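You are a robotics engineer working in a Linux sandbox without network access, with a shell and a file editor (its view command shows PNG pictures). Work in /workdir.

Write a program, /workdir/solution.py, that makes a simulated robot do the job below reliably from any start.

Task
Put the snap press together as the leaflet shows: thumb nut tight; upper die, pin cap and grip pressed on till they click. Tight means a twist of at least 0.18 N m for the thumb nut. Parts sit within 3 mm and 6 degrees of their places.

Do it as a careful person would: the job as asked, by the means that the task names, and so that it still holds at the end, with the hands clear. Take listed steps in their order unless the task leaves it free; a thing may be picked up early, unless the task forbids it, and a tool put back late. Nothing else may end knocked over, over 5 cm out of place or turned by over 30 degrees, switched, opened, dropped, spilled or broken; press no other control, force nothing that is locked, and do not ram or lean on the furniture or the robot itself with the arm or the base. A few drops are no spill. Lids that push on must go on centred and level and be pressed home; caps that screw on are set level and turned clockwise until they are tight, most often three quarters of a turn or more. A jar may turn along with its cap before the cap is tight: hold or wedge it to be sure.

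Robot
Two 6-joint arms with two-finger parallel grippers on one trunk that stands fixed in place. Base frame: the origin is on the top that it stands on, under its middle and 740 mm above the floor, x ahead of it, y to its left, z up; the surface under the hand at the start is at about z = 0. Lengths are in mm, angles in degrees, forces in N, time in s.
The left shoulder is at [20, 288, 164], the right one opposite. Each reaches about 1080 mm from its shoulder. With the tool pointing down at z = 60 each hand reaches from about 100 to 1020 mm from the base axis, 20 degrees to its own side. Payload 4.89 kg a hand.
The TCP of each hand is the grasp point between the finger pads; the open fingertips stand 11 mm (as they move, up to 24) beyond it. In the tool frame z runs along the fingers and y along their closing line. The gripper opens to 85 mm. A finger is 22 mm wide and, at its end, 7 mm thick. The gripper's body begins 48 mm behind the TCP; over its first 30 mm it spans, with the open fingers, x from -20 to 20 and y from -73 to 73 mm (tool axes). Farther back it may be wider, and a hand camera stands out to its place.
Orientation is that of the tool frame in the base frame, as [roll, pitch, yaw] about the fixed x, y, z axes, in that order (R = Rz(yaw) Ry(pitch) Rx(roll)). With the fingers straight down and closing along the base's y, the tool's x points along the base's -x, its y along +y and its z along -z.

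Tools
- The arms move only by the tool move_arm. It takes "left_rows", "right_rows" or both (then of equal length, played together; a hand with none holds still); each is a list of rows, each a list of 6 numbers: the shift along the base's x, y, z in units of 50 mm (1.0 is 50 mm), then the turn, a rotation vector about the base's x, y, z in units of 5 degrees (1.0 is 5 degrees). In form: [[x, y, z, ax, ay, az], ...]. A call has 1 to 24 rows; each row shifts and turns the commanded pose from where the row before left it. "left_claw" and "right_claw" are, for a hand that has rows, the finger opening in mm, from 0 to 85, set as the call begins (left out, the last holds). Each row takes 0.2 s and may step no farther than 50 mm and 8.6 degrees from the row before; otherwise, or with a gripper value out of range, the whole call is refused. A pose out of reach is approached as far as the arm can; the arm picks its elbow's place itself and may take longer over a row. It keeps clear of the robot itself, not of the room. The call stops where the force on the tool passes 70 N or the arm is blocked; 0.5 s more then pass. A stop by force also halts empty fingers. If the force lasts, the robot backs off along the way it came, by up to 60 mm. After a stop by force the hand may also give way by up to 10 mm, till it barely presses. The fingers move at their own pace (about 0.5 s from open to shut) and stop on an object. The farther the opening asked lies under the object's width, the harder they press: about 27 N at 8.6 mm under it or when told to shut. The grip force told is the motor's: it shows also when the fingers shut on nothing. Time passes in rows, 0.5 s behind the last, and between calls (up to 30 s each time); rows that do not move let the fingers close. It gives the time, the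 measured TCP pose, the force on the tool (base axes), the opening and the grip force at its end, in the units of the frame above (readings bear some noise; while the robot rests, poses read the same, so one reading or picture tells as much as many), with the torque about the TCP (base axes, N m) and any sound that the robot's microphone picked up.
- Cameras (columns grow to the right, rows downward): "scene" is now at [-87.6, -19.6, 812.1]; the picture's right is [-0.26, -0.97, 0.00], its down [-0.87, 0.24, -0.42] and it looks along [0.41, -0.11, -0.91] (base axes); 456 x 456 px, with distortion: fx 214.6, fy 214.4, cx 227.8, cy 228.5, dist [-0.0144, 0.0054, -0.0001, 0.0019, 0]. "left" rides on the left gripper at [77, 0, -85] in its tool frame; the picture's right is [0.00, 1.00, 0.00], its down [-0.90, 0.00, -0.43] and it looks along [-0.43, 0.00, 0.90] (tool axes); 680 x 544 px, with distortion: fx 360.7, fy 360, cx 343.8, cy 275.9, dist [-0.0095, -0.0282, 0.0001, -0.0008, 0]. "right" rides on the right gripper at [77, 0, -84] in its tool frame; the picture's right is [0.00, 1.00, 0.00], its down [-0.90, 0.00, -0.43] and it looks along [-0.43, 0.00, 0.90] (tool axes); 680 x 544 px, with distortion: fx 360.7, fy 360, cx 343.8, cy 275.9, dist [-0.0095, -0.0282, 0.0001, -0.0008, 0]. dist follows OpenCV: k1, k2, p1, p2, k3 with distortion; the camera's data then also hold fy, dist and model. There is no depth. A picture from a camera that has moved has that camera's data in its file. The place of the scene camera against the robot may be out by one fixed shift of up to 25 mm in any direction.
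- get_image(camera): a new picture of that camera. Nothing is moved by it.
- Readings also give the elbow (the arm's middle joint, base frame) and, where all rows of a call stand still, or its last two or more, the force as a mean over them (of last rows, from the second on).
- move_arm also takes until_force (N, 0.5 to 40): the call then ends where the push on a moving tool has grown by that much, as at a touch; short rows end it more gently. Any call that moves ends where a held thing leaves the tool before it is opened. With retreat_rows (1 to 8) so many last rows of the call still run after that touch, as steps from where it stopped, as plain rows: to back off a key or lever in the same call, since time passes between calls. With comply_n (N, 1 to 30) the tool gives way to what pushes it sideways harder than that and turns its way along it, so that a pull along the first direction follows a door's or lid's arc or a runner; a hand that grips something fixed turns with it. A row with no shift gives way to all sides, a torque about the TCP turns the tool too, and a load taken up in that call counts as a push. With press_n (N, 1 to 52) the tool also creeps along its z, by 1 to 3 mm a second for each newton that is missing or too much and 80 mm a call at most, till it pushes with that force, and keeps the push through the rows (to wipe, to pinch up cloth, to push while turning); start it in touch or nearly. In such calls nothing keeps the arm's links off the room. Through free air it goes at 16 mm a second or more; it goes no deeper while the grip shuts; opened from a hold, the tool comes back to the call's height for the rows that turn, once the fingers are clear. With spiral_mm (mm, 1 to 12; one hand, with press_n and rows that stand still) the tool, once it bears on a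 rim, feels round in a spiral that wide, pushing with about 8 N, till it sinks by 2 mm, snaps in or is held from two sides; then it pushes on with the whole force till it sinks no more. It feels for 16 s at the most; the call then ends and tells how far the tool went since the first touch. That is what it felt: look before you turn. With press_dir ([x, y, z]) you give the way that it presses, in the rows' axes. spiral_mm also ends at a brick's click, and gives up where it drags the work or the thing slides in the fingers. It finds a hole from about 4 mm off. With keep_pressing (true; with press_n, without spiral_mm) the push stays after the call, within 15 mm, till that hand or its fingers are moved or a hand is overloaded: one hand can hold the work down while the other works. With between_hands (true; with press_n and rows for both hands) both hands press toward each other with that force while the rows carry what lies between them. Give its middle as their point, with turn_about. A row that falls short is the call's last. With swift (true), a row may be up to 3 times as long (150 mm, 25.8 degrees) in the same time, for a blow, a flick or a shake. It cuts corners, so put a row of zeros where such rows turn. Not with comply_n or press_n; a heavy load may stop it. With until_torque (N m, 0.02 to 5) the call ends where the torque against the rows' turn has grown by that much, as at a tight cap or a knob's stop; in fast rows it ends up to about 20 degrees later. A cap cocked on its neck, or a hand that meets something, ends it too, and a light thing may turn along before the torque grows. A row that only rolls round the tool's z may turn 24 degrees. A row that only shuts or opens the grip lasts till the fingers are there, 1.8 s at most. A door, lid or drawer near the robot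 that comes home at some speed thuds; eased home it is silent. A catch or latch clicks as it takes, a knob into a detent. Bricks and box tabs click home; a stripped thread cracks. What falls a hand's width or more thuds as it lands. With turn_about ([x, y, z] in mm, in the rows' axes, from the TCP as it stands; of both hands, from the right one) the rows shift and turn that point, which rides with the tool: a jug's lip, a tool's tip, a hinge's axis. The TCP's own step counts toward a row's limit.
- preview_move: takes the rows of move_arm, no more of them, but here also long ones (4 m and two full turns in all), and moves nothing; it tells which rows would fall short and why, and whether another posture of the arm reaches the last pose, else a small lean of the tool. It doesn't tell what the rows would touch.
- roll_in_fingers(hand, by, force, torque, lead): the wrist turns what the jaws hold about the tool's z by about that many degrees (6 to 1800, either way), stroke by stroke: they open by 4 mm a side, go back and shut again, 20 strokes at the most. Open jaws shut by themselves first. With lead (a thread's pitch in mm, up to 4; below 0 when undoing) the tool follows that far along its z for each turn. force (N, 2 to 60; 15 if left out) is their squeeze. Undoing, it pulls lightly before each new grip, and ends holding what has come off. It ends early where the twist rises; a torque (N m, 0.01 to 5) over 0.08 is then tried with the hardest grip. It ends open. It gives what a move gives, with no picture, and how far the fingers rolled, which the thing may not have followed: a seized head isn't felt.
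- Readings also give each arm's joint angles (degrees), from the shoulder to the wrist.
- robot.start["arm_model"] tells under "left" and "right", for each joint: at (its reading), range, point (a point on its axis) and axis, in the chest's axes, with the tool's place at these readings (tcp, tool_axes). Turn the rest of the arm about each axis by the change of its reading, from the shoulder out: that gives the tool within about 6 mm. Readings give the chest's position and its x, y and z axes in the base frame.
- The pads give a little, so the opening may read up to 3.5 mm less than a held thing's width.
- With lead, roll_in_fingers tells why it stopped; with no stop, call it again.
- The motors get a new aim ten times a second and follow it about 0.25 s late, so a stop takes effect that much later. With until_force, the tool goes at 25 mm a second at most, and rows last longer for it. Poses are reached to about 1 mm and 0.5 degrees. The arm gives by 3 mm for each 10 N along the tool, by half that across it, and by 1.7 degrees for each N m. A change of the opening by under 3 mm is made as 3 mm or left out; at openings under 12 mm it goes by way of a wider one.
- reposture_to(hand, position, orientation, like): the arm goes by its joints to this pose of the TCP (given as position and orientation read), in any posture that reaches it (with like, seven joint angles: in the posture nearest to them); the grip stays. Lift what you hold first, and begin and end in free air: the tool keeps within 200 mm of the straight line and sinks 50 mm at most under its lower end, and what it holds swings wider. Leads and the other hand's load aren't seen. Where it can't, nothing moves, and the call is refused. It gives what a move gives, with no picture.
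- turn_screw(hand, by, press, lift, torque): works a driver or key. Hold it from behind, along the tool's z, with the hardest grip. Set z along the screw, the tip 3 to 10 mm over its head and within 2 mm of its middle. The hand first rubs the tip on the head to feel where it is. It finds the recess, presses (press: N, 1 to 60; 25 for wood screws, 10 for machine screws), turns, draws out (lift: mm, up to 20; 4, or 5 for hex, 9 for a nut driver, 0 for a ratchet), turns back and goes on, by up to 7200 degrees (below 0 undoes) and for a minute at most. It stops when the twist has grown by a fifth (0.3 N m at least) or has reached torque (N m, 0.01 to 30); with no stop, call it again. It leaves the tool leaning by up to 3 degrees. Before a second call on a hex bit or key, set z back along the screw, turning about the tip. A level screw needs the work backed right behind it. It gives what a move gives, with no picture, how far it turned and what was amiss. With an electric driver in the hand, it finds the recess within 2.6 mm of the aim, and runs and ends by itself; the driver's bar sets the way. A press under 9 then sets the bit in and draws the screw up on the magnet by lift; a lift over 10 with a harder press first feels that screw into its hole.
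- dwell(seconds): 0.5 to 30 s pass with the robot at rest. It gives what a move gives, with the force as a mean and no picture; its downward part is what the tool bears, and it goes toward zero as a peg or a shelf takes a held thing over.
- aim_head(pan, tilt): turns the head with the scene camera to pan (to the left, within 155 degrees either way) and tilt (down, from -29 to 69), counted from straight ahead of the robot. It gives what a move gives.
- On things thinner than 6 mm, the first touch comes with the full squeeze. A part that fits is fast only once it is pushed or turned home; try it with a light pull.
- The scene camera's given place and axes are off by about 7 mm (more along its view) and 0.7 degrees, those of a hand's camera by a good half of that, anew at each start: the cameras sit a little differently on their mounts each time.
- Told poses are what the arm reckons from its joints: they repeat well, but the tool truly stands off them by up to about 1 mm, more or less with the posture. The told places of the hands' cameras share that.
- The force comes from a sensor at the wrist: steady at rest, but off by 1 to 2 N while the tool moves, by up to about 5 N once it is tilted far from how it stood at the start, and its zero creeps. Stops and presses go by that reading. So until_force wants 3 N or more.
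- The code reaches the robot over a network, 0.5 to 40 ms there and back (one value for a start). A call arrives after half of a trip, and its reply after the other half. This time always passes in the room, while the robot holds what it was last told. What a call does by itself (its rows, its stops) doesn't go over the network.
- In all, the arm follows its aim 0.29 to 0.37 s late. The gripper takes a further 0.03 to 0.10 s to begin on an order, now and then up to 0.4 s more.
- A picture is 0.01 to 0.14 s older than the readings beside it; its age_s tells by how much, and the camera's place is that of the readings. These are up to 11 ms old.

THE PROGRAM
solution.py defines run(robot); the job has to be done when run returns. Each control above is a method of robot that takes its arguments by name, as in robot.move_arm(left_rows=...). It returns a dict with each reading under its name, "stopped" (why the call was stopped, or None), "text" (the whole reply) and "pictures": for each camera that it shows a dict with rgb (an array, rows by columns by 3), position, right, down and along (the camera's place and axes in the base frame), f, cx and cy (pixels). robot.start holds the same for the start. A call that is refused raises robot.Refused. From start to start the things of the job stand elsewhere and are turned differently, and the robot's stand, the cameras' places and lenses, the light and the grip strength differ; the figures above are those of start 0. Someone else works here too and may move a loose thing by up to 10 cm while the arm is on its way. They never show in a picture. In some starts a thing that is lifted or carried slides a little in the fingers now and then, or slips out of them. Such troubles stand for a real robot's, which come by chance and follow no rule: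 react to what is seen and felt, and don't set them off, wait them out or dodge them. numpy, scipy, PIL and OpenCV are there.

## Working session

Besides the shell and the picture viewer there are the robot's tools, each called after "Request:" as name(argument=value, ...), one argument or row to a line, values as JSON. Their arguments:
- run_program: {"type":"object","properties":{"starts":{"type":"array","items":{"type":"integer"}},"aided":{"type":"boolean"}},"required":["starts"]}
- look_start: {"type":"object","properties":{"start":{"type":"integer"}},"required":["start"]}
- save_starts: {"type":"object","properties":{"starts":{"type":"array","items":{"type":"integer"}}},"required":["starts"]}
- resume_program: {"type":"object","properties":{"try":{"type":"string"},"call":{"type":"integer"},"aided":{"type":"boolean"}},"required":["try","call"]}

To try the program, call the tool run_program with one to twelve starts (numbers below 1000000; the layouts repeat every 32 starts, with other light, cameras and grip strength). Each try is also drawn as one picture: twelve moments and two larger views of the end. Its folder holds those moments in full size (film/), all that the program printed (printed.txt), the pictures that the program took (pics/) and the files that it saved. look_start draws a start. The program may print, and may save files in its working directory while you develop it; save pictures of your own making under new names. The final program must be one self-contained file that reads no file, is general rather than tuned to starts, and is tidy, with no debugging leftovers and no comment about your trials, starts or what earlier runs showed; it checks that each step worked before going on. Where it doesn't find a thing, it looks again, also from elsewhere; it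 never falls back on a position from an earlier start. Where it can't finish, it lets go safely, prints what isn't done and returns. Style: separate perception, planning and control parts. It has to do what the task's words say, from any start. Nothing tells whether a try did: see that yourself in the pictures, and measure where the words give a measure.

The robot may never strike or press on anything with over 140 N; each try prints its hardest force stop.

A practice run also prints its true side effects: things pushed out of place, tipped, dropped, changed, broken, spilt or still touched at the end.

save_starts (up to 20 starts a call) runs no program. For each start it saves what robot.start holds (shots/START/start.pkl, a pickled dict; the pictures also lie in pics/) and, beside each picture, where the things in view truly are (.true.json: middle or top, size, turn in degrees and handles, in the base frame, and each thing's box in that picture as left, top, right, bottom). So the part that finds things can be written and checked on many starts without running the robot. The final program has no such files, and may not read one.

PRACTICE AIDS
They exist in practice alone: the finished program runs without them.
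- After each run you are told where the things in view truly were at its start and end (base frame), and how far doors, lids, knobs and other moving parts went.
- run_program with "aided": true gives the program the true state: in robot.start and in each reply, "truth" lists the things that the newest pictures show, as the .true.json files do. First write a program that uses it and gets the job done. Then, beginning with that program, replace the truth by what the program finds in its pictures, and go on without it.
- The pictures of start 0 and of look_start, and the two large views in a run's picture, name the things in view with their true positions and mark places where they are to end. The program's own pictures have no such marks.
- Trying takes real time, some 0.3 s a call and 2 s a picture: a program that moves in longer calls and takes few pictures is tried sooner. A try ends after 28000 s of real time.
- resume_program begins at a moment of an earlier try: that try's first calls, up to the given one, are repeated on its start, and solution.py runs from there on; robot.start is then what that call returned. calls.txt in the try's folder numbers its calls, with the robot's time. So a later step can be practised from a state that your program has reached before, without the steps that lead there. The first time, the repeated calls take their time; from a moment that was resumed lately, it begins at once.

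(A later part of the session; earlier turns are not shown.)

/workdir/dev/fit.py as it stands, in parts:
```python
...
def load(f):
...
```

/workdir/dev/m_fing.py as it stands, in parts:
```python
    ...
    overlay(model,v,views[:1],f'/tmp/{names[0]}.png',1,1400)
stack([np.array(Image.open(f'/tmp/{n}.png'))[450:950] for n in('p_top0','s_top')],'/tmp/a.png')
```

Request:
run_program(
  starts=[0,3,7,13],
  aided=true,
)

```text
start 0: the program ran to its end; ended at 39 s after 37 calls; force stops 0; side effects: none; picture: runs/007_start0/film.png
truly, at the start (base frame, mm): lower die middle [405.0, 77.0, 31.0], turned 91.0 degrees; edge guide middle [302.0, -357.0, 26.0], turned 177.0 degrees; guide bushing middle [331.0, 201.0, 27.0], turned -11.0 degrees; return spring middle [429.0, 17.0, 10.0], turned 0.0 degrees; ram middle [404.0, 167.0, 53.0], turned 91.0 degrees; press lever middle [410.0, -383.0, 40.0], turned -90.0 degrees; pivot pin middle [255.0, -328.0, 34.0], turned 90.0 degrees; thumb nut middle [216.0, 120.0, 8.0], turned 79.0 degrees; press leaflet middle [571.0, -357.0, 133.0], turned -91.0 degrees; small neck band middle [500.0, 198.0, 2.0], its own corners [[465.0, 118.0, 1.0], [531.0, 118.0, 1.0], [534.0, 119.0, 2.0], [468.0, 118.0, 3.0]], 56% lying open; small parts board middle [345.0, 121.0, 15.0], turned -89.0 degrees; lever board middle [335.0, -398.0, 15.0], turned -90.0 degrees; press frame middle [330.0, -120.0, 98.0], turned -90.0 degrees
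truly, at the end (base frame, mm): lower die middle [405.0, 77.0, 31.0], turned 91.0 degrees; edge guide middle [302.0, -357.0, 26.0], turned 177.0 degrees; guide bushing middle [331.0, 201.0, 27.0], turned -11.0 degrees; return spring middle [429.0, 17.0, 10.0], turned 0.0 degrees; ram middle [404.0, 167.0, 53.0], turned 91.0 degrees; press lever middle [410.0, -383.0, 40.0], turned -90.0 degrees; pivot pin middle [255.0, -328.0, 34.0], turned 90.0 degrees; thumb nut middle [216.0, 120.0, 8.0], turned 79.0 degrees; upper die middle [285.0, 75.0, 16.0], turned 91.0 degrees; pin cap middle [261.0, -420.0, 15.0], turned -172.0 degrees; lever grip middle [279.0, -503.0, 19.0], turned -7.0 degrees; press frame middle [330.0, -120.0, 98.0], turned -90.0 degrees; press leaflet middle [571.0, -357.0, 133.0], turned -91.0 degrees; grey cardigan middle [295.0, 409.0, 28.0], its own corners (two of the hem, then the upper outer ends) [[303.0, 483.0, 3.0], [365.0, 330.0, 3.0], [294.0, 354.0, 5.0], [238.0, 411.0, 2.0]], the middle of its top edge [352.0, 436.0, 2.0], 16% lying open; lever board middle [335.0, -398.0, 15.0], turned -90.0 degrees; small parts board middle [345.0, 121.0, 15.0], turned -89.0 degrees
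no right b1

start 3: the program ran to its end; ended at 44 s after 40 calls; force stops 0; side effects: none; picture: runs/007_start3/film.png
truly, at the start (base frame, mm): lower die middle [390.0, 230.0, 31.0], turned 90.0 degrees; edge guide middle [369.0, -247.0, 24.0], turned 176.0 degrees; return spring middle [345.0, 197.0, 21.0], turned -155.0 degrees; ram middle [390.0, 320.0, 53.0], turned 90.0 degrees; press lever middle [407.0, -247.0, 40.0], turned -94.0 degrees; pivot pin middle [257.0, -181.0, 34.0], turned 86.0 degrees; thumb nut middle [333.0, 262.0, 16.0], turned 122.0 degrees; upper die middle [270.0, 230.0, 16.0], turned 90.0 degrees; pin cap middle [270.0, -243.0, 15.0], turned 42.0 degrees; lever grip middle [373.0, -367.0, 19.0], turned 46.0 degrees; press leaflet middle [569.0, -216.0, 133.0], turned -89.0 degrees; press frame middle [330.0, 30.0, 98.0], turned -90.0 degrees; stand foot middle [460.0, -20.0, 781.0], turned -90.0 degrees; small neck band middle [500.0, 347.0, 2.0], its own corners [[465.0, 268.0, 1.0], [531.0, 267.0, 1.0], [534.0, 268.0, 2.0], [468.0, 268.0, 3.0]], 56% lying open; lever board middle [332.0, -256.0, 15.0], turned -94.0 degrees; carton leaflet middle [649.0, 960.0, 373.0], turned -90.0 degrees
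truly, at the end (base frame, mm): lower die middle [390.0, 230.0, 31.0], turned 90.0 degrees; edge guide middle [369.0, -247.0, 24.0], turned 176.0 degrees; guide bushing middle [219.0, 359.0, 19.0], turned -100.0 degrees; return spring middle [345.0, 197.0, 21.0], turned -155.0 degrees; ram middle [390.0, 320.0, 53.0], turned 90.0 degrees; press lever middle [407.0, -247.0, 40.0], turned -94.0 degrees; pivot pin middle [257.0, -181.0, 34.0], turned 86.0 degrees; thumb nut middle [333.0, 262.0, 16.0], turned 122.0 degrees; upper die middle [270.0, 230.0, 16.0], turned 90.0 degrees; pin cap middle [270.0, -243.0, 15.0], turned 42.0 degrees; lever grip middle [373.0, -367.0, 19.0], turned 46.0 degrees; lever board middle [332.0, -256.0, 15.0], turned -94.0 degrees; press leaflet middle [569.0, -216.0, 133.0], turned -89.0 degrees; orange shorts middle [275.0, -495.0, 42.0], its own corners (two of the hem, then the upper outer ends) [[227.0, -467.0, 1.0], [261.0, -551.0, 1.0], [313.0, -519.0, 4.0], [312.0, -470.0, 1.0]], the middle of its top edge [349.0, -475.0, 2.0], 19% lying open; grey cardigan middle [295.0, 559.0, 28.0], its own corners (two of the hem, then the upper outer ends) [[303.0, 633.0, 3.0], [365.0, 480.0, 3.0], [294.0, 504.0, 5.0], [238.0, 561.0, 2.0]], the middle of its top edge [353.0, 586.0, 2.0], 16% lying open; press frame middle [330.0, 30.0, 98.0], turned -90.0 degrees

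start 7: the program ran to its end; ended at 44 s after 40 calls; force stops 0; side effects: none; picture: runs/007_start7/film.png
truly, at the start (base frame, mm): lower die middle [390.0, 230.0, 31.0], turned 90.0 degrees; edge guide middle [340.0, -250.0, 29.0], turned 0.0 degrees; guide bushing middle [204.0, 358.0, 13.0], turned -121.0 degrees; return spring middle [372.0, 172.0, 13.0], turned -99.0 degrees; ram middle [390.0, 320.0, 53.0], turned 90.0 degrees; press lever middle [415.0, -230.0, 40.0], turned -90.0 degrees; pivot pin middle [260.0, -175.0, 34.0], turned 90.0 degrees; thumb nut middle [352.0, 375.0, 8.0], turned 26.0 degrees; upper die middle [270.0, 230.0, 16.0], turned 90.0 degrees; pin cap middle [251.0, -221.0, 15.0], turned -132.0 degrees; lever grip middle [314.0, -401.0, 12.0], turned -85.0 degrees; press leaflet middle [607.0, -220.0, 133.0], turned -89.0 degrees; small neck band middle [500.0, 347.0, 2.0], its own corners [[465.0, 268.0, 1.0], [531.0, 267.0, 1.0], [534.0, 268.0, 2.0], [468.0, 268.0, 3.0]], 56% lying open; press frame middle [330.0, 30.0, 98.0], turned -90.0 degrees; lever board middle [340.0, -245.0, 15.0], turned -90.0 degrees
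truly, at the end (base frame, mm): lower die middle [390.0, 230.0, 31.0], turned 90.0 degrees; edge guide middle [340.0, -250.0, 29.0], turned 0.0 degrees; guide bushing middle [204.0, 358.0, 13.0], turned -121.0 degrees; return spring middle [372.0, 172.0, 13.0], turned -99.0 degrees; ram middle [390.0, 320.0, 53.0], turned 90.0 degrees; press lever middle [415.0, -230.0, 40.0], turned -90.0 degrees; pivot pin middle [260.0, -175.0, 34.0], turned 90.0 degrees; thumb nut middle [352.0, 375.0, 8.0], turned 26.0 degrees; upper die middle [270.0, 230.0, 16.0], turned 90.0 degrees; pin cap middle [251.0, -221.0, 15.0], turned -132.0 degrees; lever grip middle [314.0, -401.0, 12.0], turned -85.0 degrees; lever board middle [340.0, -245.0, 15.0], turned -90.0 degrees; press leaflet middle [607.0, -220.0, 133.0], turned -89.0 degrees; orange shorts middle [275.0, -495.0, 42.0], its own corners (two of the hem, then the upper outer ends) [[227.0, -467.0, 1.0], [261.0, -551.0, 1.0], [313.0, -519.0, 4.0], [312.0, -470.0, 1.0]], the middle of its top edge [349.0, -475.0, 2.0], 19% lying open; grey cardigan middle [295.0, 559.0, 28.0], its own corners (two of the hem, then the upper outer ends) [[303.0, 633.0, 3.0], [365.0, 480.0, 3.0], [294.0, 504.0, 5.0], [238.0, 561.0, 2.0]], the middle of its top edge [353.0, 586.0, 2.0], 16% lying open; press frame middle [330.0, 30.0, 98.0], turned -90.0 degrees

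start 13: the program ran to its end; ended at 40 s after 37 calls; force stops 0; side effects: none; picture: runs/007_start13/film.png
truly, at the start (base frame, mm): lower die middle [390.0, 80.0, 31.0], turned 90.0 degrees; edge guide middle [344.0, -408.0, 29.0], turned -5.0 degrees; guide bushing middle [241.0, 173.0, 27.0], turned -135.0 degrees; return spring middle [443.0, 214.0, 13.0], turned -123.0 degrees; ram middle [390.0, 170.0, 53.0], turned 90.0 degrees; press lever middle [421.0, -395.0, 40.0], turned -95.0 degrees; thumb nut middle [311.0, 220.0, 9.0], turned -137.0 degrees; upper die middle [270.0, 80.0, 16.0], turned 90.0 degrees; lever grip middle [336.0, -569.0, 12.0], turned 53.0 degrees; press leaflet middle [601.0, -352.0, 133.0], turned -93.0 degrees; small neck band middle [500.0, 197.0, 2.0], its own corners [[465.0, 118.0, 1.0], [531.0, 117.0, 1.0], [534.0, 118.0, 2.0], [468.0, 118.0, 3.0]], 56% lying open; small parts board middle [330.0, 125.0, 15.0], turned -90.0 degrees; lever board middle [345.0, -403.0, 15.0], turned -95.0 degrees; press frame middle [330.0, -120.0, 98.0], turned -90.0 degrees
truly, at the end (base frame, mm): lower die middle [390.0, 80.0, 31.0], turned 90.0 degrees; edge guide middle [344.0, -408.0, 29.0], turned -5.0 degrees; guide bushing middle [241.0, 173.0, 27.0], turned -135.0 degrees; return spring middle [443.0, 214.0, 13.0], turned -123.0 degrees; ram middle [390.0, 170.0, 53.0], turned 90.0 degrees; press lever middle [421.0, -395.0, 40.0], turned -95.0 degrees; pivot pin middle [271.0, -327.0, 34.0], turned 85.0 degrees; thumb nut middle [311.0, 220.0, 9.0], turned -137.0 degrees; upper die middle [270.0, 80.0, 16.0], turned 90.0 degrees; pin cap middle [282.0, -439.0, 15.0], turned -81.0 degrees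; press frame middle [330.0, -120.0, 98.0], turned -90.0 degrees; grey cardigan middle [295.0, 409.0, 28.0], its own corners (two of the hem, then the upper outer ends) [[303.0, 483.0, 3.0], [365.0, 330.0, 3.0], [294.0, 354.0, 5.0], [238.0, 411.0, 2.0]], the middle of its top edge [353.0, 436.0, 2.0], 16% lying open; press leaflet middle [601.0, -352.0, 133.0], turned -93.0 degrees; lever board middle [345.0, -403.0, 15.0], turned -95.0 degrees; small parts board middle [330.0, 125.0, 15.0], turned -90.0 degrees; small neck band middle [500.0, 197.0, 2.0], its own corners [[465.0, 118.0, 1.0], [531.0, 117.0, 1.0], [534.0, 118.0, 2.0], [468.0, 118.0, 3.0]], 56% lying open
no right b1
```

```bash
cd /workdir && ls runs/007_start7 runs/007_start7/pics && cat runs/007_start7/calls.txt | head -50 | cut -c1-200; cat > dev/dm.py <<'E'
import pickle,sys,numpy as np,cv2
from PIL import Image
d=pickle.load(open(sys.argv[1]+'/data.pkl','rb')); names=sys.argv[3:]
ims=[]
for e in d:
    n=e['side'][0]+'_'+e['name']
    if names and n not in names: continue
    im=e['picture']['rgb'].copy(); cv2.putText(im,n,(5,20),0,.7,(255,0,255),2); ims.append(im)
c=3 if len(ims)>4 else 2
while len(ims)%c: ims.append(np.zeros_like(ims[0]))
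Image.fromarray(np.vstack([np.hstack(ims[i:i+c]) for i in range(0,len(ims),c)])).save(sys.argv[2])
E
python3 dev/dm.py runs/007_start7 /tmp/a.png r_over l_over r_b0 l_b0
```

```text
runs/007_start7:
calls.txt
data.pkl
film
film.png
pics
printed.txt
solution.py

runs/007_start7/pics:
000_left.json
000_left.png
000_right.json
000_right.png
000_scene.json
000_scene.png
005_right.json
005_right.png
009_left.json
009_left.png
014_left.json
014_left.png
017_left.json
017_left.png
021_left.json
021_left.png
024_left.json
024_left.png
028_left.json
028_left.png
033_right.json
033_right.png
037_right.json
037_right.png
040_right.json
040_right.png
044_right.json
044_right.png
047_right.json
047_right.png
1 0.9 s move_arm
2 1.8 s move_arm
3 3.9 s move_arm
4 4.7 s move_arm
5 4.7 s get_image
6 7.0 s move_arm
7 7.9 s move_arm
8 7.9 s get_image
9 9.8 s move_arm
10 11.2 s move_arm
11 12.1 s move_arm
12 12.1 s get_image
13 14.2 s move_arm
14 15.0 s move_arm
15 15.0 s get_image
16 17.5 s move_arm
17 18.4 s move_arm
18 18.4 s get_image
19 20.7 s move_arm
20 21.5 s move_arm
21 21.5 s get_image
22 23.4 s move_arm
23 24.3 s move_arm
24 24.3 s get_image
25 28.6 s move_arm
26 30.8 s move_arm
27 31.7 s move_arm
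28 31.7 s get_image
29 34.0 s move_arm
30 34.8 s move_arm
31 34.8 s get_image
32 37.3 s move_arm
33 38.2 s move_arm
34 38.2 s get_image
35 40.5 s move_arm
36 41.3 s move_arm
37 41.4 s get_image
38 43.6 s move_arm
39 44.5 s move_arm
40 44.5 s get_image
```

View /tmp/a.png

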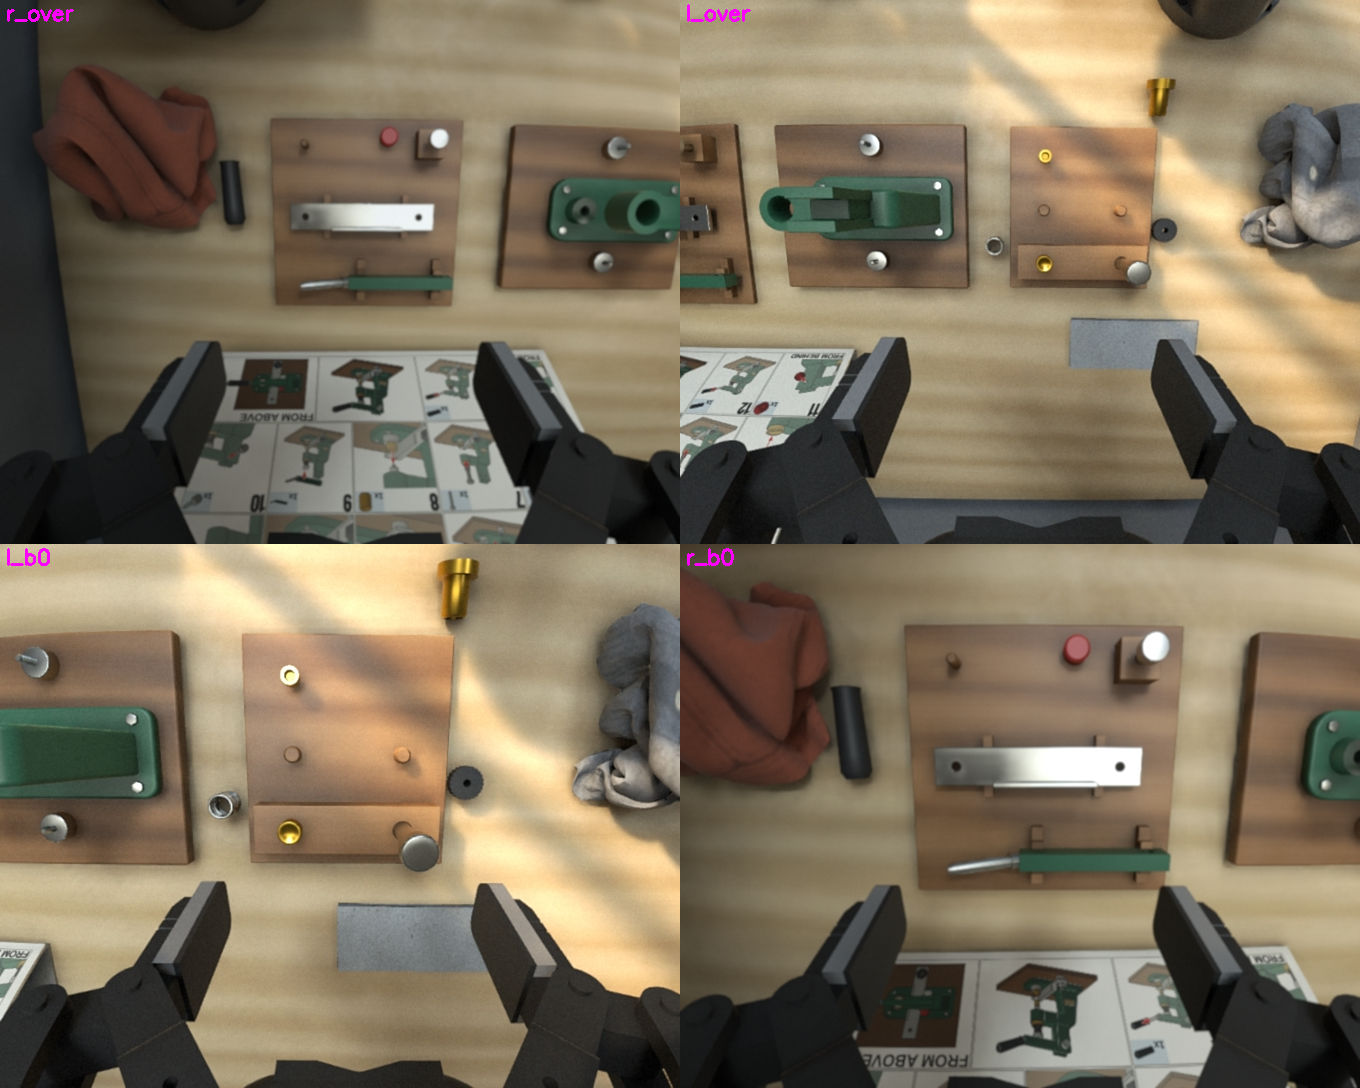

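Request:
run_program(
  starts=[1,4,6,11,12,18,21,23,28,30],
  aided=true,
)

```text
start 1: the program ran to its end; ended at 43 s after 40 calls; force stops 0; side effects: none; picture: runs/008_start1/film.png
truly, at the start (base frame, mm): lower die middle [390.0, 180.0, 31.0], turned 90.0 degrees; edge guide middle [344.0, -309.0, 29.0], turned -1.0 degrees; guide bushing middle [222.0, 212.0, 19.0], turned -85.0 degrees; return spring middle [457.0, 231.0, 12.0], turned -81.0 degrees; ram middle [390.0, 270.0, 53.0], turned 90.0 degrees; press lever middle [420.0, -291.0, 40.0], turned -91.0 degrees; pivot pin middle [266.0, -233.0, 34.0], turned 89.0 degrees; thumb nut middle [373.0, 342.0, 8.0], turned 115.0 degrees; upper die middle [270.0, 180.0, 16.0], turned 90.0 degrees; pin cap middle [303.0, -248.0, 15.0], turned -22.0 degrees; lever grip middle [252.0, -447.0, 12.0], turned -123.0 degrees; small neck band middle [500.0, 297.0, 2.0], its own corners [[465.0, 218.0, 1.0], [531.0, 217.0, 1.0], [534.0, 218.0, 2.0], [468.0, 218.0, 2.0]], 56% lying open; press leaflet middle [617.0, -280.0, 133.0], turned -93.0 degrees; small parts board middle [330.0, 225.0, 15.0], turned -90.0 degrees; press frame middle [330.0, -20.0, 98.0], turned -90.0 degrees; lever board middle [345.0, -304.0, 15.0], turned -91.0 degrees
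truly, at the end (base frame, mm): lower die middle [390.0, 180.0, 31.0], turned 90.0 degrees; edge guide middle [344.0, -309.0, 29.0], turned -1.0 degrees; guide bushing middle [222.0, 212.0, 19.0], turned -85.0 degrees; return spring middle [457.0, 231.0, 12.0], turned -81.0 degrees; ram middle [390.0, 270.0, 53.0], turned 90.0 degrees; press lever middle [420.0, -291.0, 40.0], turned -91.0 degrees; pivot pin middle [266.0, -233.0, 34.0], turned 89.0 degrees; thumb nut middle [373.0, 342.0, 8.0], turned 115.0 degrees; upper die middle [270.0, 180.0, 16.0], turned 90.0 degrees; pin cap middle [303.0, -248.0, 15.0], turned -22.0 degrees; lever grip middle [252.0, -447.0, 12.0], turned -123.0 degrees; lever board middle [345.0, -304.0, 15.0], turned -91.0 degrees; press leaflet middle [617.0, -280.0, 133.0], turned -93.0 degrees; orange shorts middle [275.0, -545.0, 42.0], its own corners (two of the hem, then the upper outer ends) [[227.0, -517.0, 1.0], [261.0, -601.0, 1.0], [313.0, -569.0, 4.0], [312.0, -520.0, 1.0]], the middle of its top edge [349.0, -525.0, 2.0], 19% lying open; grey cardigan middle [295.0, 509.0, 28.0], its own corners (two of the hem, then the upper outer ends) [[303.0, 583.0, 3.0], [365.0, 430.0, 3.0], [294.0, 454.0, 5.0], [238.0, 511.0, 2.0]], the middle of its top edge [353.0, 536.0, 2.0], 16% lying open; press frame middle [330.0, -20.0, 98.0], turned -90.0 degrees

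start 4: the program ran to its end; ended at 46 s after 40 calls; force stops 0; side effects: none; picture: runs/008_start4/film.png
truly, at the start (base frame, mm): lower die middle [390.0, 230.0, 31.0], turned 90.0 degrees; edge guide middle [334.0, -309.0, 26.0], turned -9.0 degrees; guide bushing middle [285.0, 393.0, 19.0], turned -128.0 degrees; return spring middle [254.0, 174.0, 13.0], turned 107.0 degrees; ram middle [390.0, 320.0, 53.0], turned 90.0 degrees; press lever middle [415.0, -230.0, 40.0], turned -90.0 degrees; pivot pin middle [260.0, -175.0, 34.0], turned 90.0 degrees; pin cap middle [260.0, -245.0, 15.0], turned 90.0 degrees; lever grip middle [259.0, -368.0, 16.0], turned -152.0 degrees; press frame middle [330.0, 30.0, 98.0], turned -90.0 degrees; press leaflet middle [595.0, -226.0, 133.0], turned -95.0 degrees; small neck band middle [500.0, 347.0, 2.0], its own corners [[465.0, 268.0, 1.0], [531.0, 267.0, 1.0], [534.0, 268.0, 2.0], [468.0, 268.0, 3.0]], 56% lying open; grey cardigan middle [295.0, 559.0, 28.0], its own corners (two of the hem, then the upper outer ends) [[303.0, 633.0, 3.0], [365.0, 480.0, 3.0], [294.0, 504.0, 5.0], [238.0, 561.0, 2.0]], the middle of its top edge [353.0, 586.0, 2.0], 16% lying open; lever board middle [340.0, -245.0, 15.0], turned -90.0 degrees
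truly, at the end (base frame, mm): lower die middle [390.0, 230.0, 31.0], turned 90.0 degrees; edge guide middle [334.0, -309.0, 26.0], turned -9.0 degrees; guide bushing middle [285.0, 393.0, 19.0], turned -128.0 degrees; return spring middle [254.0, 174.0, 13.0], turned 107.0 degrees; ram middle [390.0, 320.0, 53.0], turned 90.0 degrees; press lever middle [415.0, -230.0, 40.0], turned -90.0 degrees; pivot pin middle [260.0, -175.0, 34.0], turned 90.0 degrees; thumb nut middle [240.0, 332.0, 16.0], turned 105.0 degrees; upper die middle [270.0, 230.0, 16.0], turned 90.0 degrees; pin cap middle [260.0, -245.0, 15.0], turned 90.0 degrees; lever grip middle [259.0, -368.0, 16.0], turned -152.0 degrees; lever board middle [340.0, -245.0, 15.0], turned -90.0 degrees; press leaflet middle [595.0, -226.0, 133.0], turned -95.0 degrees; orange shorts middle [275.0, -495.0, 42.0], its own corners (two of the hem, then the upper outer ends) [[227.0, -467.0, 1.0], [261.0, -551.0, 1.0], [313.0, -519.0, 4.0], [312.0, -470.0, 1.0]], the middle of its top edge [349.0, -475.0, 2.0], 19% lying open; grey cardigan middle [295.0, 559.0, 28.0], its own corners (two of the hem, then the upper outer ends) [[303.0, 633.0, 3.0], [365.0, 480.0, 3.0], [294.0, 504.0, 5.0], [238.0, 561.0, 2.0]], the middle of its top edge [353.0, 586.0, 2.0], 16% lying open; press frame middle [330.0, 30.0, 98.0], turned -90.0 degrees

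start 6: the program ran to its end; ended at 44 s after 40 calls; force stops 0; side effects: none; picture: runs/008_start6/film.png
truly, at the start (base frame, mm): lower die middle [390.0, 180.0, 31.0], turned 90.0 degrees; edge guide middle [376.0, -300.0, 29.0], turned -4.0 degrees; guide bushing middle [339.0, 337.0, 19.0], turned -150.0 degrees; return spring middle [454.0, 157.0, 10.0], turned -85.0 degrees; ram middle [390.0, 270.0, 53.0], turned 90.0 degrees; press lever middle [415.0, -280.0, 40.0], turned -90.0 degrees; pivot pin middle [260.0, -225.0, 34.0], turned 90.0 degrees; thumb nut middle [228.0, 270.0, 12.0], turned 64.0 degrees; pin cap middle [259.0, -382.0, 15.0], turned 89.0 degrees; lever grip middle [319.0, -421.0, 17.0], turned -20.0 degrees; press leaflet middle [594.0, -275.0, 133.0], turned -94.0 degrees; small neck band middle [500.0, 297.0, 2.0], its own corners [[465.0, 218.0, 1.0], [531.0, 217.0, 1.0], [534.0, 218.0, 2.0], [468.0, 218.0, 3.0]], 56% lying open; lever board middle [340.0, -295.0, 15.0], turned -90.0 degrees; press frame middle [330.0, -20.0, 98.0], turned -90.0 degrees; small parts board middle [330.0, 225.0, 15.0], turned -90.0 degrees; grey cardigan middle [295.0, 509.0, 28.0], its own corners (two of the hem, then the upper outer ends) [[303.0, 583.0, 3.0], [365.0, 430.0, 3.0], [294.0, 454.0, 5.0], [238.0, 511.0, 2.0]], the middle of its top edge [353.0, 536.0, 2.0], 16% lying open
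truly, at the end (base frame, mm): lower die middle [390.0, 180.0, 31.0], turned 90.0 degrees; edge guide middle [376.0, -300.0, 29.0], turned -4.0 degrees; guide bushing middle [339.0, 337.0, 19.0], turned -150.0 degrees; return spring middle [454.0, 157.0, 10.0], turned -85.0 degrees; ram middle [390.0, 270.0, 53.0], turned 90.0 degrees; press lever middle [415.0, -280.0, 40.0], turned -90.0 degrees; pivot pin middle [260.0, -225.0, 34.0], turned 90.0 degrees; thumb nut middle [228.0, 270.0, 12.0], turned 64.0 degrees; upper die middle [270.0, 180.0, 16.0], turned 90.0 degrees; pin cap middle [259.0, -382.0, 15.0], turned 89.0 degrees; lever grip middle [319.0, -421.0, 17.0], turned -20.0 degrees; lever board middle [340.0, -295.0, 15.0], turned -90.0 degrees; press leaflet middle [594.0, -275.0, 133.0], turned -94.0 degrees; orange shorts middle [275.0, -545.0, 42.0], its own corners (two of the hem, then the upper outer ends) [[227.0, -517.0, 1.0], [261.0, -601.0, 1.0], [313.0, -569.0, 4.0], [312.0, -520.0, 1.0]], the middle of its top edge [349.0, -525.0, 2.0], 19% lying open; grey cardigan middle [295.0, 509.0, 28.0], its own corners (two of the hem, then the upper outer ends) [[303.0, 583.0, 3.0], [365.0, 430.0, 3.0], [294.0, 454.0, 5.0], [238.0, 511.0, 2.0]], the middle of its top edge [353.0, 536.0, 2.0], 16% lying open; press frame middle [330.0, -20.0, 98.0], turned -90.0 degrees

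start 11: the program ran to its end; ended at 44 s after 40 calls; force stops 0; side effects: none; picture: runs/008_start11/film.png
truly, at the start (base frame, mm): lower die middle [390.0, 130.0, 31.0], turned 90.0 degrees; edge guide middle [379.0, -366.0, 25.0], turned -1.0 degrees; guide bushing middle [259.0, 280.0, 19.0], turned -45.0 degrees; return spring middle [420.0, 67.0, 13.0], turned -24.0 degrees; ram middle [390.0, 220.0, 53.0], turned 90.0 degrees; press lever middle [419.0, -337.0, 40.0], turned -90.0 degrees; pivot pin middle [264.0, -283.0, 34.0], turned 90.0 degrees; thumb nut middle [239.0, 171.0, 16.0], turned -54.0 degrees; upper die middle [270.0, 130.0, 16.0], turned 90.0 degrees; pin cap middle [264.0, -382.0, 15.0], turned 159.0 degrees; lever grip middle [309.0, -324.0, 20.0], turned 3.0 degrees; press leaflet middle [571.0, -267.0, 133.0], turned -90.0 degrees; small neck band middle [500.0, 247.0, 2.0], its own corners [[465.0, 168.0, 1.0], [531.0, 167.0, 1.0], [534.0, 168.0, 2.0], [468.0, 168.0, 3.0]], 56% lying open; press frame middle [330.0, -70.0, 98.0], turned -90.0 degrees; lever board middle [344.0, -353.0, 15.0], turned -90.0 degrees; small parts board middle [330.0, 175.0, 15.0], turned -90.0 degrees
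truly, at the end (base frame, mm): lower die middle [390.0, 130.0, 31.0], turned 90.0 degrees; edge guide middle [379.0, -366.0, 25.0], turned -1.0 degrees; guide bushing middle [259.0, 280.0, 19.0], turned -45.0 degrees; return spring middle [420.0, 67.0, 13.0], turned -24.0 degrees; ram middle [390.0, 220.0, 53.0], turned 90.0 degrees; press lever middle [419.0, -337.0, 40.0], turned -90.0 degrees; pivot pin middle [264.0, -283.0, 34.0], turned 90.0 degrees; thumb nut middle [239.0, 171.0, 16.0], turned -54.0 degrees; upper die middle [270.0, 130.0, 16.0], turned 90.0 degrees; pin cap middle [264.0, -382.0, 15.0], turned 159.0 degrees; lever grip middle [309.0, -324.0, 20.0], turned 3.0 degrees; lever board middle [344.0, -353.0, 15.0], turned -90.0 degrees; press leaflet middle [571.0, -267.0, 133.0], turned -90.0 degrees; orange shorts middle [275.0, -595.0, 42.0], its own corners (two of the hem, then the upper outer ends) [[227.0, -567.0, 1.0], [261.0, -651.0, 1.0], [313.0, -619.0, 4.0], [312.0, -570.0, 1.0]], the middle of its top edge [349.0, -575.0, 2.0], 19% lying open; grey cardigan middle [295.0, 459.0, 28.0], its own corners (two of the hem, then the upper outer ends) [[303.0, 533.0, 3.0], [365.0, 380.0, 3.0], [294.0, 404.0, 5.0], [238.0, 461.0, 2.0]], the middle of its top edge [353.0, 486.0, 2.0], 16% lying open; press frame middle [330.0, -70.0, 98.0], turned -90.0 degrees

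start 12: the program ran to its end; ended at 45 s after 40 calls; force stops 0; side effects: none; picture: runs/008_start12/film.png
truly, at the start (base frame, mm): lower die middle [390.0, 230.0, 31.0], turned 90.0 degrees; edge guide middle [308.0, -190.0, 25.0], turned 170.0 degrees; guide bushing middle [303.0, 391.0, 19.0], turned -155.0 degrees; return spring middle [434.0, 172.0, 13.0], turned -141.0 degrees; ram middle [390.0, 320.0, 53.0], turned 90.0 degrees; press lever middle [415.0, -230.0, 40.0], turned -90.0 degrees; pivot pin middle [260.0, -175.0, 34.0], turned 90.0 degrees; thumb nut middle [249.0, 271.0, 16.0], turned 41.0 degrees; upper die middle [270.0, 230.0, 16.0], turned 90.0 degrees; pin cap middle [301.0, -378.0, 7.0], turned 81.0 degrees; lever grip middle [251.0, -395.0, 12.0], turned 89.0 degrees; press leaflet middle [588.0, -169.0, 133.0], turned -96.0 degrees; press frame middle [330.0, 30.0, 98.0], turned -90.0 degrees; small neck band middle [500.0, 347.0, 2.0], its own corners [[465.0, 268.0, 1.0], [531.0, 267.0, 1.0], [534.0, 268.0, 2.0], [468.0, 268.0, 3.0]], 56% lying open; grey cardigan middle [295.0, 559.0, 28.0], its own corners (two of the hem, then the upper outer ends) [[303.0, 633.0, 3.0], [365.0, 480.0, 3.0], [294.0, 504.0, 5.0], [238.0, 561.0, 2.0]], the middle of its top edge [353.0, 586.0, 2.0], 16% lying open; lever board middle [340.0, -245.0, 15.0], turned -90.0 degrees
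truly, at the end (base frame, mm): lower die middle [390.0, 230.0, 31.0], turned 90.0 degrees; edge guide middle [308.0, -190.0, 25.0], turned 170.0 degrees; guide bushing middle [303.0, 391.0, 19.0], turned -155.0 degrees; return spring middle [434.0, 172.0, 13.0], turned -141.0 degrees; ram middle [390.0, 320.0, 53.0], turned 90.0 degrees; press lever middle [415.0, -230.0, 40.0], turned -90.0 degrees; pivot pin middle [260.0, -175.0, 34.0], turned 90.0 degrees; thumb nut middle [249.0, 271.0, 16.0], turned 41.0 degrees; upper die middle [270.0, 230.0, 16.0], turned 90.0 degrees; pin cap middle [301.0, -378.0, 7.0], turned 81.0 degrees; lever grip middle [251.0, -395.0, 12.0], turned 89.0 degrees; lever board middle [340.0, -245.0, 15.0], turned -90.0 degrees; press leaflet middle [588.0, -169.0, 133.0], turned -96.0 degrees; orange shorts middle [275.0, -495.0, 42.0], its own corners (two of the hem, then the upper outer ends) [[227.0, -467.0, 1.0], [261.0, -551.0, 1.0], [313.0, -519.0, 4.0], [312.0, -470.0, 1.0]], the middle of its top edge [349.0, -475.0, 2.0], 19% lying open; grey cardigan middle [295.0, 559.0, 28.0], its own corners (two of the hem, then the upper outer ends) [[303.0, 633.0, 3.0], [365.0, 480.0, 3.0], [294.0, 504.0, 5.0], [238.0, 561.0, 2.0]], the middle of its top edge [353.0, 586.0, 2.0], 16% lying open; press frame middle [330.0, 30.0, 98.0], turned -90.0 degrees

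start 18: the program ran to its end; ended at 44 s after 40 calls; force stops 0; side effects: none; picture: runs/008_start18/film.png
truly, at the start (base frame, mm): lower die middle [390.0, 230.0, 31.0], turned 90.0 degrees; edge guide middle [339.0, -375.0, 15.0], turned 100.0 degrees; guide bushing middle [309.0, 313.0, 27.0], turned 13.0 degrees; return spring middle [303.0, 239.0, 21.0], turned -77.0 degrees; ram middle [390.0, 320.0, 53.0], turned 90.0 degrees; press lever middle [415.0, -230.0, 40.0], turned -90.0 degrees; pivot pin middle [260.0, -175.0, 34.0], turned 90.0 degrees; thumb nut middle [216.0, 344.0, 8.0], turned 127.0 degrees; upper die middle [270.0, 230.0, 16.0], turned 90.0 degrees; pin cap middle [333.0, -234.0, 15.0], turned 49.0 degrees; lever grip middle [299.0, -290.0, 20.0], turned 34.0 degrees; press leaflet middle [569.0, -208.0, 133.0], turned -90.0 degrees; small neck band middle [500.0, 347.0, 2.0], its own corners [[465.0, 268.0, 1.0], [531.0, 267.0, 1.0], [534.0, 268.0, 2.0], [468.0, 268.0, 3.0]], 56% lying open; press frame middle [330.0, 30.0, 98.0], turned -90.0 degrees; small parts board middle [330.0, 275.0, 15.0], turned -90.0 degrees; lever board middle [340.0, -245.0, 15.0], turned -90.0 degrees
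truly, at the end (base frame, mm): lower die middle [390.0, 230.0, 31.0], turned 90.0 degrees; edge guide middle [339.0, -375.0, 15.0], turned 100.0 degrees; guide bushing middle [309.0, 313.0, 27.0], turned 13.0 degrees; return spring middle [303.0, 239.0, 21.0], turned -77.0 degrees; ram middle [390.0, 320.0, 53.0], turned 90.0 degrees; press lever middle [415.0, -230.0, 40.0], turned -90.0 degrees; pivot pin middle [260.0, -175.0, 34.0], turned 90.0 degrees; thumb nut middle [216.0, 344.0, 8.0], turned 127.0 degrees; upper die middle [270.0, 230.0, 16.0], turned 90.0 degrees; pin cap middle [333.0, -234.0, 15.0], turned 49.0 degrees; lever grip middle [299.0, -290.0, 20.0], turned 34.0 degrees; lever board middle [340.0, -245.0, 15.0], turned -90.0 degrees; press leaflet middle [569.0, -208.0, 133.0], turned -90.0 degrees; orange shorts middle [275.0, -495.0, 42.0], its own corners (two of the hem, then the upper outer ends) [[227.0, -467.0, 1.0], [261.0, -551.0, 1.0], [313.0, -519.0, 4.0], [312.0, -470.0, 1.0]], the middle of its top edge [349.0, -475.0, 2.0], 19% lying open; grey cardigan middle [295.0, 559.0, 28.0], its own corners (two of the hem, then the upper outer ends) [[303.0, 633.0, 3.0], [365.0, 480.0, 3.0], [294.0, 504.0, 5.0], [238.0, 561.0, 2.0]], the middle of its top edge [353.0, 586.0, 2.0], 16% lying open; press frame middle [330.0, 30.0, 98.0], turned -90.0 degrees

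start 21: the program ran to its end; ended at 41 s after 37 calls; force stops 0; side effects: none; picture: runs/008_start21/film.png
truly, at the start (base frame, mm): lower die middle [395.0, 80.0, 31.0], turned 90.0 degrees; edge guide middle [340.0, -390.0, 29.0], turned 7.0 degrees; guide bushing middle [228.0, 237.0, 19.0], turned 157.0 degrees; return spring middle [431.0, 230.0, 10.0], turned -26.0 degrees; ram middle [395.0, 170.0, 53.0], turned 90.0 degrees; press lever middle [412.0, -360.0, 40.0], turned -83.0 degrees; pivot pin middle [251.0, -325.0, 34.0], turned 97.0 degrees; thumb nut middle [301.0, 215.0, 12.0], turned -180.0 degrees; upper die middle [275.0, 79.0, 16.0], turned 90.0 degrees; pin cap middle [300.0, -400.0, 15.0], turned 8.0 degrees; lever grip middle [311.0, -510.0, 17.0], turned -167.0 degrees; press leaflet middle [598.0, -362.0, 133.0], turned -88.0 degrees; small parts board middle [335.0, 124.0, 15.0], turned -90.0 degrees; small neck band middle [500.0, 198.0, 2.0], its own corners [[465.0, 118.0, 1.0], [531.0, 118.0, 1.0], [534.0, 119.0, 2.0], [468.0, 118.0, 3.0]], 56% lying open; press frame middle [330.0, -120.0, 98.0], turned -90.0 degrees; lever board middle [339.0, -385.0, 15.0], turned -83.0 degrees
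truly, at the end (base frame, mm): lower die middle [395.0, 80.0, 31.0], turned 90.0 degrees; edge guide middle [340.0, -390.0, 29.0], turned 7.0 degrees; guide bushing middle [228.0, 237.0, 19.0], turned 157.0 degrees; return spring middle [431.0, 230.0, 10.0], turned -26.0 degrees; ram middle [395.0, 170.0, 53.0], turned 90.0 degrees; press lever middle [412.0, -360.0, 40.0], turned -83.0 degrees; pivot pin middle [251.0, -325.0, 34.0], turned 97.0 degrees; thumb nut middle [301.0, 215.0, 12.0], turned -180.0 degrees; upper die middle [275.0, 79.0, 16.0], turned 90.0 degrees; pin cap middle [300.0, -400.0, 15.0], turned 8.0 degrees; press frame middle [330.0, -120.0, 98.0], turned -90.0 degrees; lever board middle [339.0, -385.0, 15.0], turned -83.0 degrees; grey cardigan middle [295.0, 409.0, 28.0], its own corners (two of the hem, then the upper outer ends) [[303.0, 483.0, 3.0], [365.0, 330.0, 3.0], [294.0, 354.0, 5.0], [238.0, 411.0, 2.0]], the middle of its top edge [352.0, 436.0, 2.0], 16% lying open; press leaflet middle [598.0, -362.0, 133.0], turned -88.0 degrees; small parts board middle [335.0, 124.0, 15.0], turned -90.0 degrees; small neck band middle [500.0, 198.0, 2.0], its own corners [[465.0, 118.0, 1.0], [531.0, 118.0, 1.0], [534.0, 119.0, 2.0], [468.0, 118.0, 3.0]], 56% lying open
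no right b1

start 23: the program ran to its end; ended at 45 s after 40 calls; force stops 0; side effects: none; picture: runs/008_start23/film.png
truly, at the start (base frame, mm): lower die middle [391.0, 238.0, 31.0], turned 93.0 degrees; edge guide middle [343.0, -263.0, 29.0], turned -22.0 degrees; guide bushing middle [200.0, 354.0, 13.0], turned 92.0 degrees; return spring middle [444.0, 316.0, 10.0], turned 91.0 degrees; ram middle [385.0, 328.0, 53.0], turned 93.0 degrees; press lever middle [414.0, -225.0, 40.0], turned -87.0 degrees; pivot pin middle [257.0, -178.0, 34.0], turned 93.0 degrees; thumb nut middle [262.0, 295.0, 16.0], turned -63.0 degrees; upper die middle [271.0, 231.0, 16.0], turned 93.0 degrees; pin cap middle [260.0, -248.0, 15.0], turned 93.0 degrees; lever grip middle [263.0, -318.0, 44.0], turned 93.0 degrees; press leaflet middle [602.0, -154.0, 133.0], turned -87.0 degrees; small neck band middle [500.0, 347.0, 2.0], its own corners [[465.0, 268.0, 1.0], [531.0, 267.0, 1.0], [534.0, 268.0, 2.0], [468.0, 268.0, 3.0]], 56% lying open; grey cardigan middle [295.0, 559.0, 28.0], its own corners (two of the hem, then the upper outer ends) [[303.0, 633.0, 3.0], [365.0, 480.0, 3.0], [294.0, 504.0, 5.0], [238.0, 561.0, 2.0]], the middle of its top edge [353.0, 586.0, 2.0], 16% lying open; press frame middle [330.0, 30.0, 98.0], turned -90.0 degrees; small parts board middle [328.0, 280.0, 15.0], turned -87.0 degrees
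truly, at the end (base frame, mm): lower die middle [391.0, 238.0, 31.0], turned 93.0 degrees; edge guide middle [343.0, -263.0, 29.0], turned -22.0 degrees; guide bushing middle [200.0, 354.0, 13.0], turned 92.0 degrees; return spring middle [444.0, 316.0, 10.0], turned 91.0 degrees; ram middle [385.0, 328.0, 53.0], turned 93.0 degrees; press lever middle [414.0, -225.0, 40.0], turned -87.0 degrees; pivot pin middle [257.0, -178.0, 34.0], turned 93.0 degrees; thumb nut middle [262.0, 295.0, 16.0], turned -63.0 degrees; upper die middle [271.0, 231.0, 16.0], turned 93.0 degrees; pin cap middle [260.0, -248.0, 15.0], turned 93.0 degrees; lever grip middle [263.0, -318.0, 44.0], turned 93.0 degrees; lever board middle [340.0, -244.0, 15.0], turned -87.0 degrees; orange shorts middle [275.0, -495.0, 42.0], its own corners (two of the hem, then the upper outer ends) [[227.0, -467.0, 1.0], [261.0, -551.0, 1.0], [313.0, -519.0, 4.0], [312.0, -470.0, 1.0]], the middle of its top edge [349.0, -475.0, 2.0], 19% lying open; press leaflet middle [602.0, -154.0, 133.0], turned -87.0 degrees; grey cardigan middle [295.0, 559.0, 28.0], its own corners (two of the hem, then the upper outer ends) [[303.0, 633.0, 3.0], [365.0, 480.0, 3.0], [294.0, 504.0, 5.0], [238.0, 561.0, 2.0]], the middle of its top edge [353.0, 586.0, 2.0], 16% lying open; press frame middle [330.0, 30.0, 98.0], turned -90.0 degrees

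start 28: the program ran to its end; ended at 42 s after 40 calls; force stops 0; side effects: none; picture: runs/008_start28/film.png
truly, at the start (base frame, mm): lower die middle [390.0, 191.0, 31.0], turned 95.0 degrees; edge guide middle [340.0, -300.0, 29.0], turned 0.0 degrees; guide bushing middle [341.0, 212.0, 27.0], turned 121.0 degrees; return spring middle [428.0, 133.0, 10.0], turned 7.0 degrees; ram middle [382.0, 280.0, 53.0], turned 95.0 degrees; press lever middle [415.0, -280.0, 40.0], turned -90.0 degrees; pivot pin middle [260.0, -225.0, 34.0], turned 90.0 degrees; thumb nut middle [255.0, 319.0, 10.0], turned 12.0 degrees; upper die middle [271.0, 180.0, 16.0], turned 95.0 degrees; pin cap middle [295.0, -341.0, 15.0], turned -19.0 degrees; press leaflet middle [614.0, -180.0, 133.0], turned -91.0 degrees; small neck band middle [500.0, 297.0, 2.0], its own corners [[465.0, 218.0, 1.0], [531.0, 217.0, 1.0], [534.0, 218.0, 2.0], [468.0, 218.0, 3.0]], 56% lying open; small parts board middle [327.0, 230.0, 15.0], turned -85.0 degrees; press frame middle [330.0, -20.0, 98.0], turned -90.0 degrees; grey cardigan middle [295.0, 509.0, 28.0], its own corners (two of the hem, then the upper outer ends) [[303.0, 583.0, 3.0], [365.0, 430.0, 3.0], [294.0, 454.0, 5.0], [238.0, 511.0, 2.0]], the middle of its top edge [353.0, 536.0, 2.0], 16% lying open; lever board middle [340.0, -295.0, 15.0], turned -90.0 degrees
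truly, at the end (base frame, mm): lower die middle [390.0, 191.0, 31.0], turned 95.0 degrees; edge guide middle [340.0, -300.0, 29.0], turned 0.0 degrees; guide bushing middle [341.0, 212.0, 27.0], turned 121.0 degrees; return spring middle [428.0, 133.0, 10.0], turned 7.0 degrees; ram middle [382.0, 280.0, 53.0], turned 95.0 degrees; press lever middle [415.0, -280.0, 40.0], turned -90.0 degrees; pivot pin middle [260.0, -225.0, 34.0], turned 90.0 degrees; thumb nut middle [255.0, 319.0, 10.0], turned 12.0 degrees; upper die middle [271.0, 180.0, 16.0], turned 95.0 degrees; pin cap middle [295.0, -341.0, 15.0], turned -19.0 degrees; lever grip middle [252.0, -445.0, 12.0], turned -128.0 degrees; lever board middle [340.0, -295.0, 15.0], turned -90.0 degrees; orange shorts middle [275.0, -545.0, 42.0], its own corners (two of the hem, then the upper outer ends) [[227.0, -517.0, 1.0], [261.0, -601.0, 1.0], [313.0, -569.0, 4.0], [312.0, -520.0, 1.0]], the middle of its top edge [349.0, -525.0, 2.0], 19% lying open; press leaflet middle [614.0, -180.0, 133.0], turned -91.0 degrees; grey cardigan middle [295.0, 509.0, 28.0], its own corners (two of the hem, then the upper outer ends) [[303.0, 583.0, 3.0], [365.0, 430.0, 3.0], [294.0, 454.0, 5.0], [238.0, 511.0, 2.0]], the middle of its top edge [353.0, 536.0, 2.0], 16% lying open; press frame middle [330.0, -20.0, 98.0], turned -90.0 degrees

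start 30: the program ran to its end; ended at 45 s after 40 calls; force stops 0; side effects: none; picture: runs/008_start30/film.png
truly, at the start (base frame, mm): lower die middle [395.0, 232.0, 31.0], turned 95.0 degrees; edge guide middle [363.0, -316.0, 26.0], turned -17.0 degrees; guide bushing middle [295.0, 292.0, 27.0], turned -24.0 degrees; return spring middle [427.0, 261.0, 21.0], turned 105.0 degrees; ram middle [388.0, 321.0, 53.0], turned 95.0 degrees; press lever middle [426.0, -238.0, 40.0], turned -92.0 degrees; pivot pin middle [273.0, -177.0, 34.0], turned 88.0 degrees; thumb nut middle [249.0, 347.0, 16.0], turned -14.0 degrees; upper die middle [276.0, 221.0, 16.0], turned 95.0 degrees; pin cap middle [284.0, -286.0, 15.0], turned -7.0 degrees; lever grip middle [254.0, -346.0, 19.0], turned -165.0 degrees; press leaflet middle [579.0, -247.0, 133.0], turned -90.0 degrees; small neck band middle [500.0, 347.0, 2.0], its own corners [[465.0, 268.0, 1.0], [531.0, 267.0, 1.0], [534.0, 268.0, 2.0], [468.0, 268.0, 3.0]], 56% lying open; small parts board middle [332.0, 271.0, 15.0], turned -85.0 degrees; press frame middle [330.0, 30.0, 98.0], turned -90.0 degrees; grey cardigan middle [295.0, 559.0, 28.0], its own corners (two of the hem, then the upper outer ends) [[303.0, 633.0, 3.0], [365.0, 480.0, 3.0], [294.0, 504.0, 5.0], [238.0, 561.0, 2.0]], the middle of its top edge [353.0, 586.0, 2.0], 16% lying open
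truly, at the end (base frame, mm): lower die middle [395.0, 232.0, 31.0], turned 95.0 degrees; edge guide middle [363.0, -316.0, 26.0], turned -17.0 degrees; guide bushing middle [295.0, 292.0, 27.0], turned -24.0 degrees; return spring middle [427.0, 261.0, 21.0], turned 105.0 degrees; ram middle [388.0, 321.0, 53.0], turned 95.0 degrees; press lever middle [426.0, -238.0, 40.0], turned -92.0 degrees; pivot pin middle [273.0, -177.0, 34.0], turned 88.0 degrees; thumb nut middle [249.0, 347.0, 16.0], turned -14.0 degrees; upper die middle [276.0, 221.0, 16.0], turned 95.0 degrees; pin cap middle [284.0, -286.0, 15.0], turned -7.0 degrees; lever grip middle [254.0, -346.0, 19.0], turned -165.0 degrees; lever board middle [350.0, -251.0, 15.0], turned -92.0 degrees; press leaflet middle [579.0, -247.0, 133.0], turned -90.0 degrees; orange shorts middle [275.0, -495.0, 42.0], its own corners (two of the hem, then the upper outer ends) [[227.0, -467.0, 1.0], [261.0, -551.0, 1.0], [313.0, -519.0, 4.0], [312.0, -470.0, 1.0]], the middle of its top edge [349.0, -475.0, 2.0], 19% lying open; grey cardigan middle [295.0, 559.0, 28.0], its own corners (two of the hem, then the upper outer ends) [[303.0, 633.0, 3.0], [365.0, 480.0, 3.0], [294.0, 504.0, 5.0], [238.0, 561.0, 2.0]], the middle of its top edge [353.0, 586.0, 2.0], 16% lying open; press frame middle [330.0, 30.0, 98.0], turned -90.0 degrees
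```

```bash
cd /workdir && cat > dev/data.py <<'E'
import pickle,glob,re
def sets():
    D={}
    for f in sorted(glob.glob('/workdir/runs/00[78]_start*/data.pkl')):
        s=int(re.search(r'start(\d+)',f).group(1)); D[s]={e['side'][0]+'_'+e['name']:e for e in pickle.load(open(f,'rb'))}
    return dict(sorted(D.items()))
def truth(d):
    T={}
    for e in d.values():
        for t in e['truth'] or []: T[t['name']]=t
    return T
E
python3 - <<'E'
import sys; sys.path.insert(0,'dev')
from data import *
import numpy as np,cv2
from PIL import Image
D=sets()
for n in ('l_b0','r_b0'):
    ims=[]
    for s,d in D.items():
        im=d[n]['picture']['rgb'][:380,100:600].copy(); im=cv2.resize(im,None,fx=.8,fy=.8,interpolation=cv2.INTER_AREA); cv2.putText(im,str(s),(5,20),0,.7,(255,0,255),2); ims.append(im)
    while len(ims)%4: ims.append(np.zeros_like(ims[0]))
    Image.fromarray(np.vstack([np.hstack(ims[i:i+4]) for i in range(0,len(ims),4)])).save(f'/tmp/{n}.png')
e=D[7]['l_b0']; print({k:v for k,v in e['picture'].items() if k!='rgb'})
E
```

```text
{'position': array([330.2, 274.4, 309. ]), 'right': array([0.0019, 1.    , 0.0044]), 'down': array([ 0.984 , -0.0026,  0.1786]), 'along': array([ 0.1786,  0.004 , -0.984 ]), 'f': 360.7, 'cx': 343.8, 'cy': 275.9, 'fy': 360.0, 'dist': array([-0.0095, -0.0282,  0.0001, -0.0008,  0.    ]), 'model': 'radial', 'age_s': 0.1}
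```

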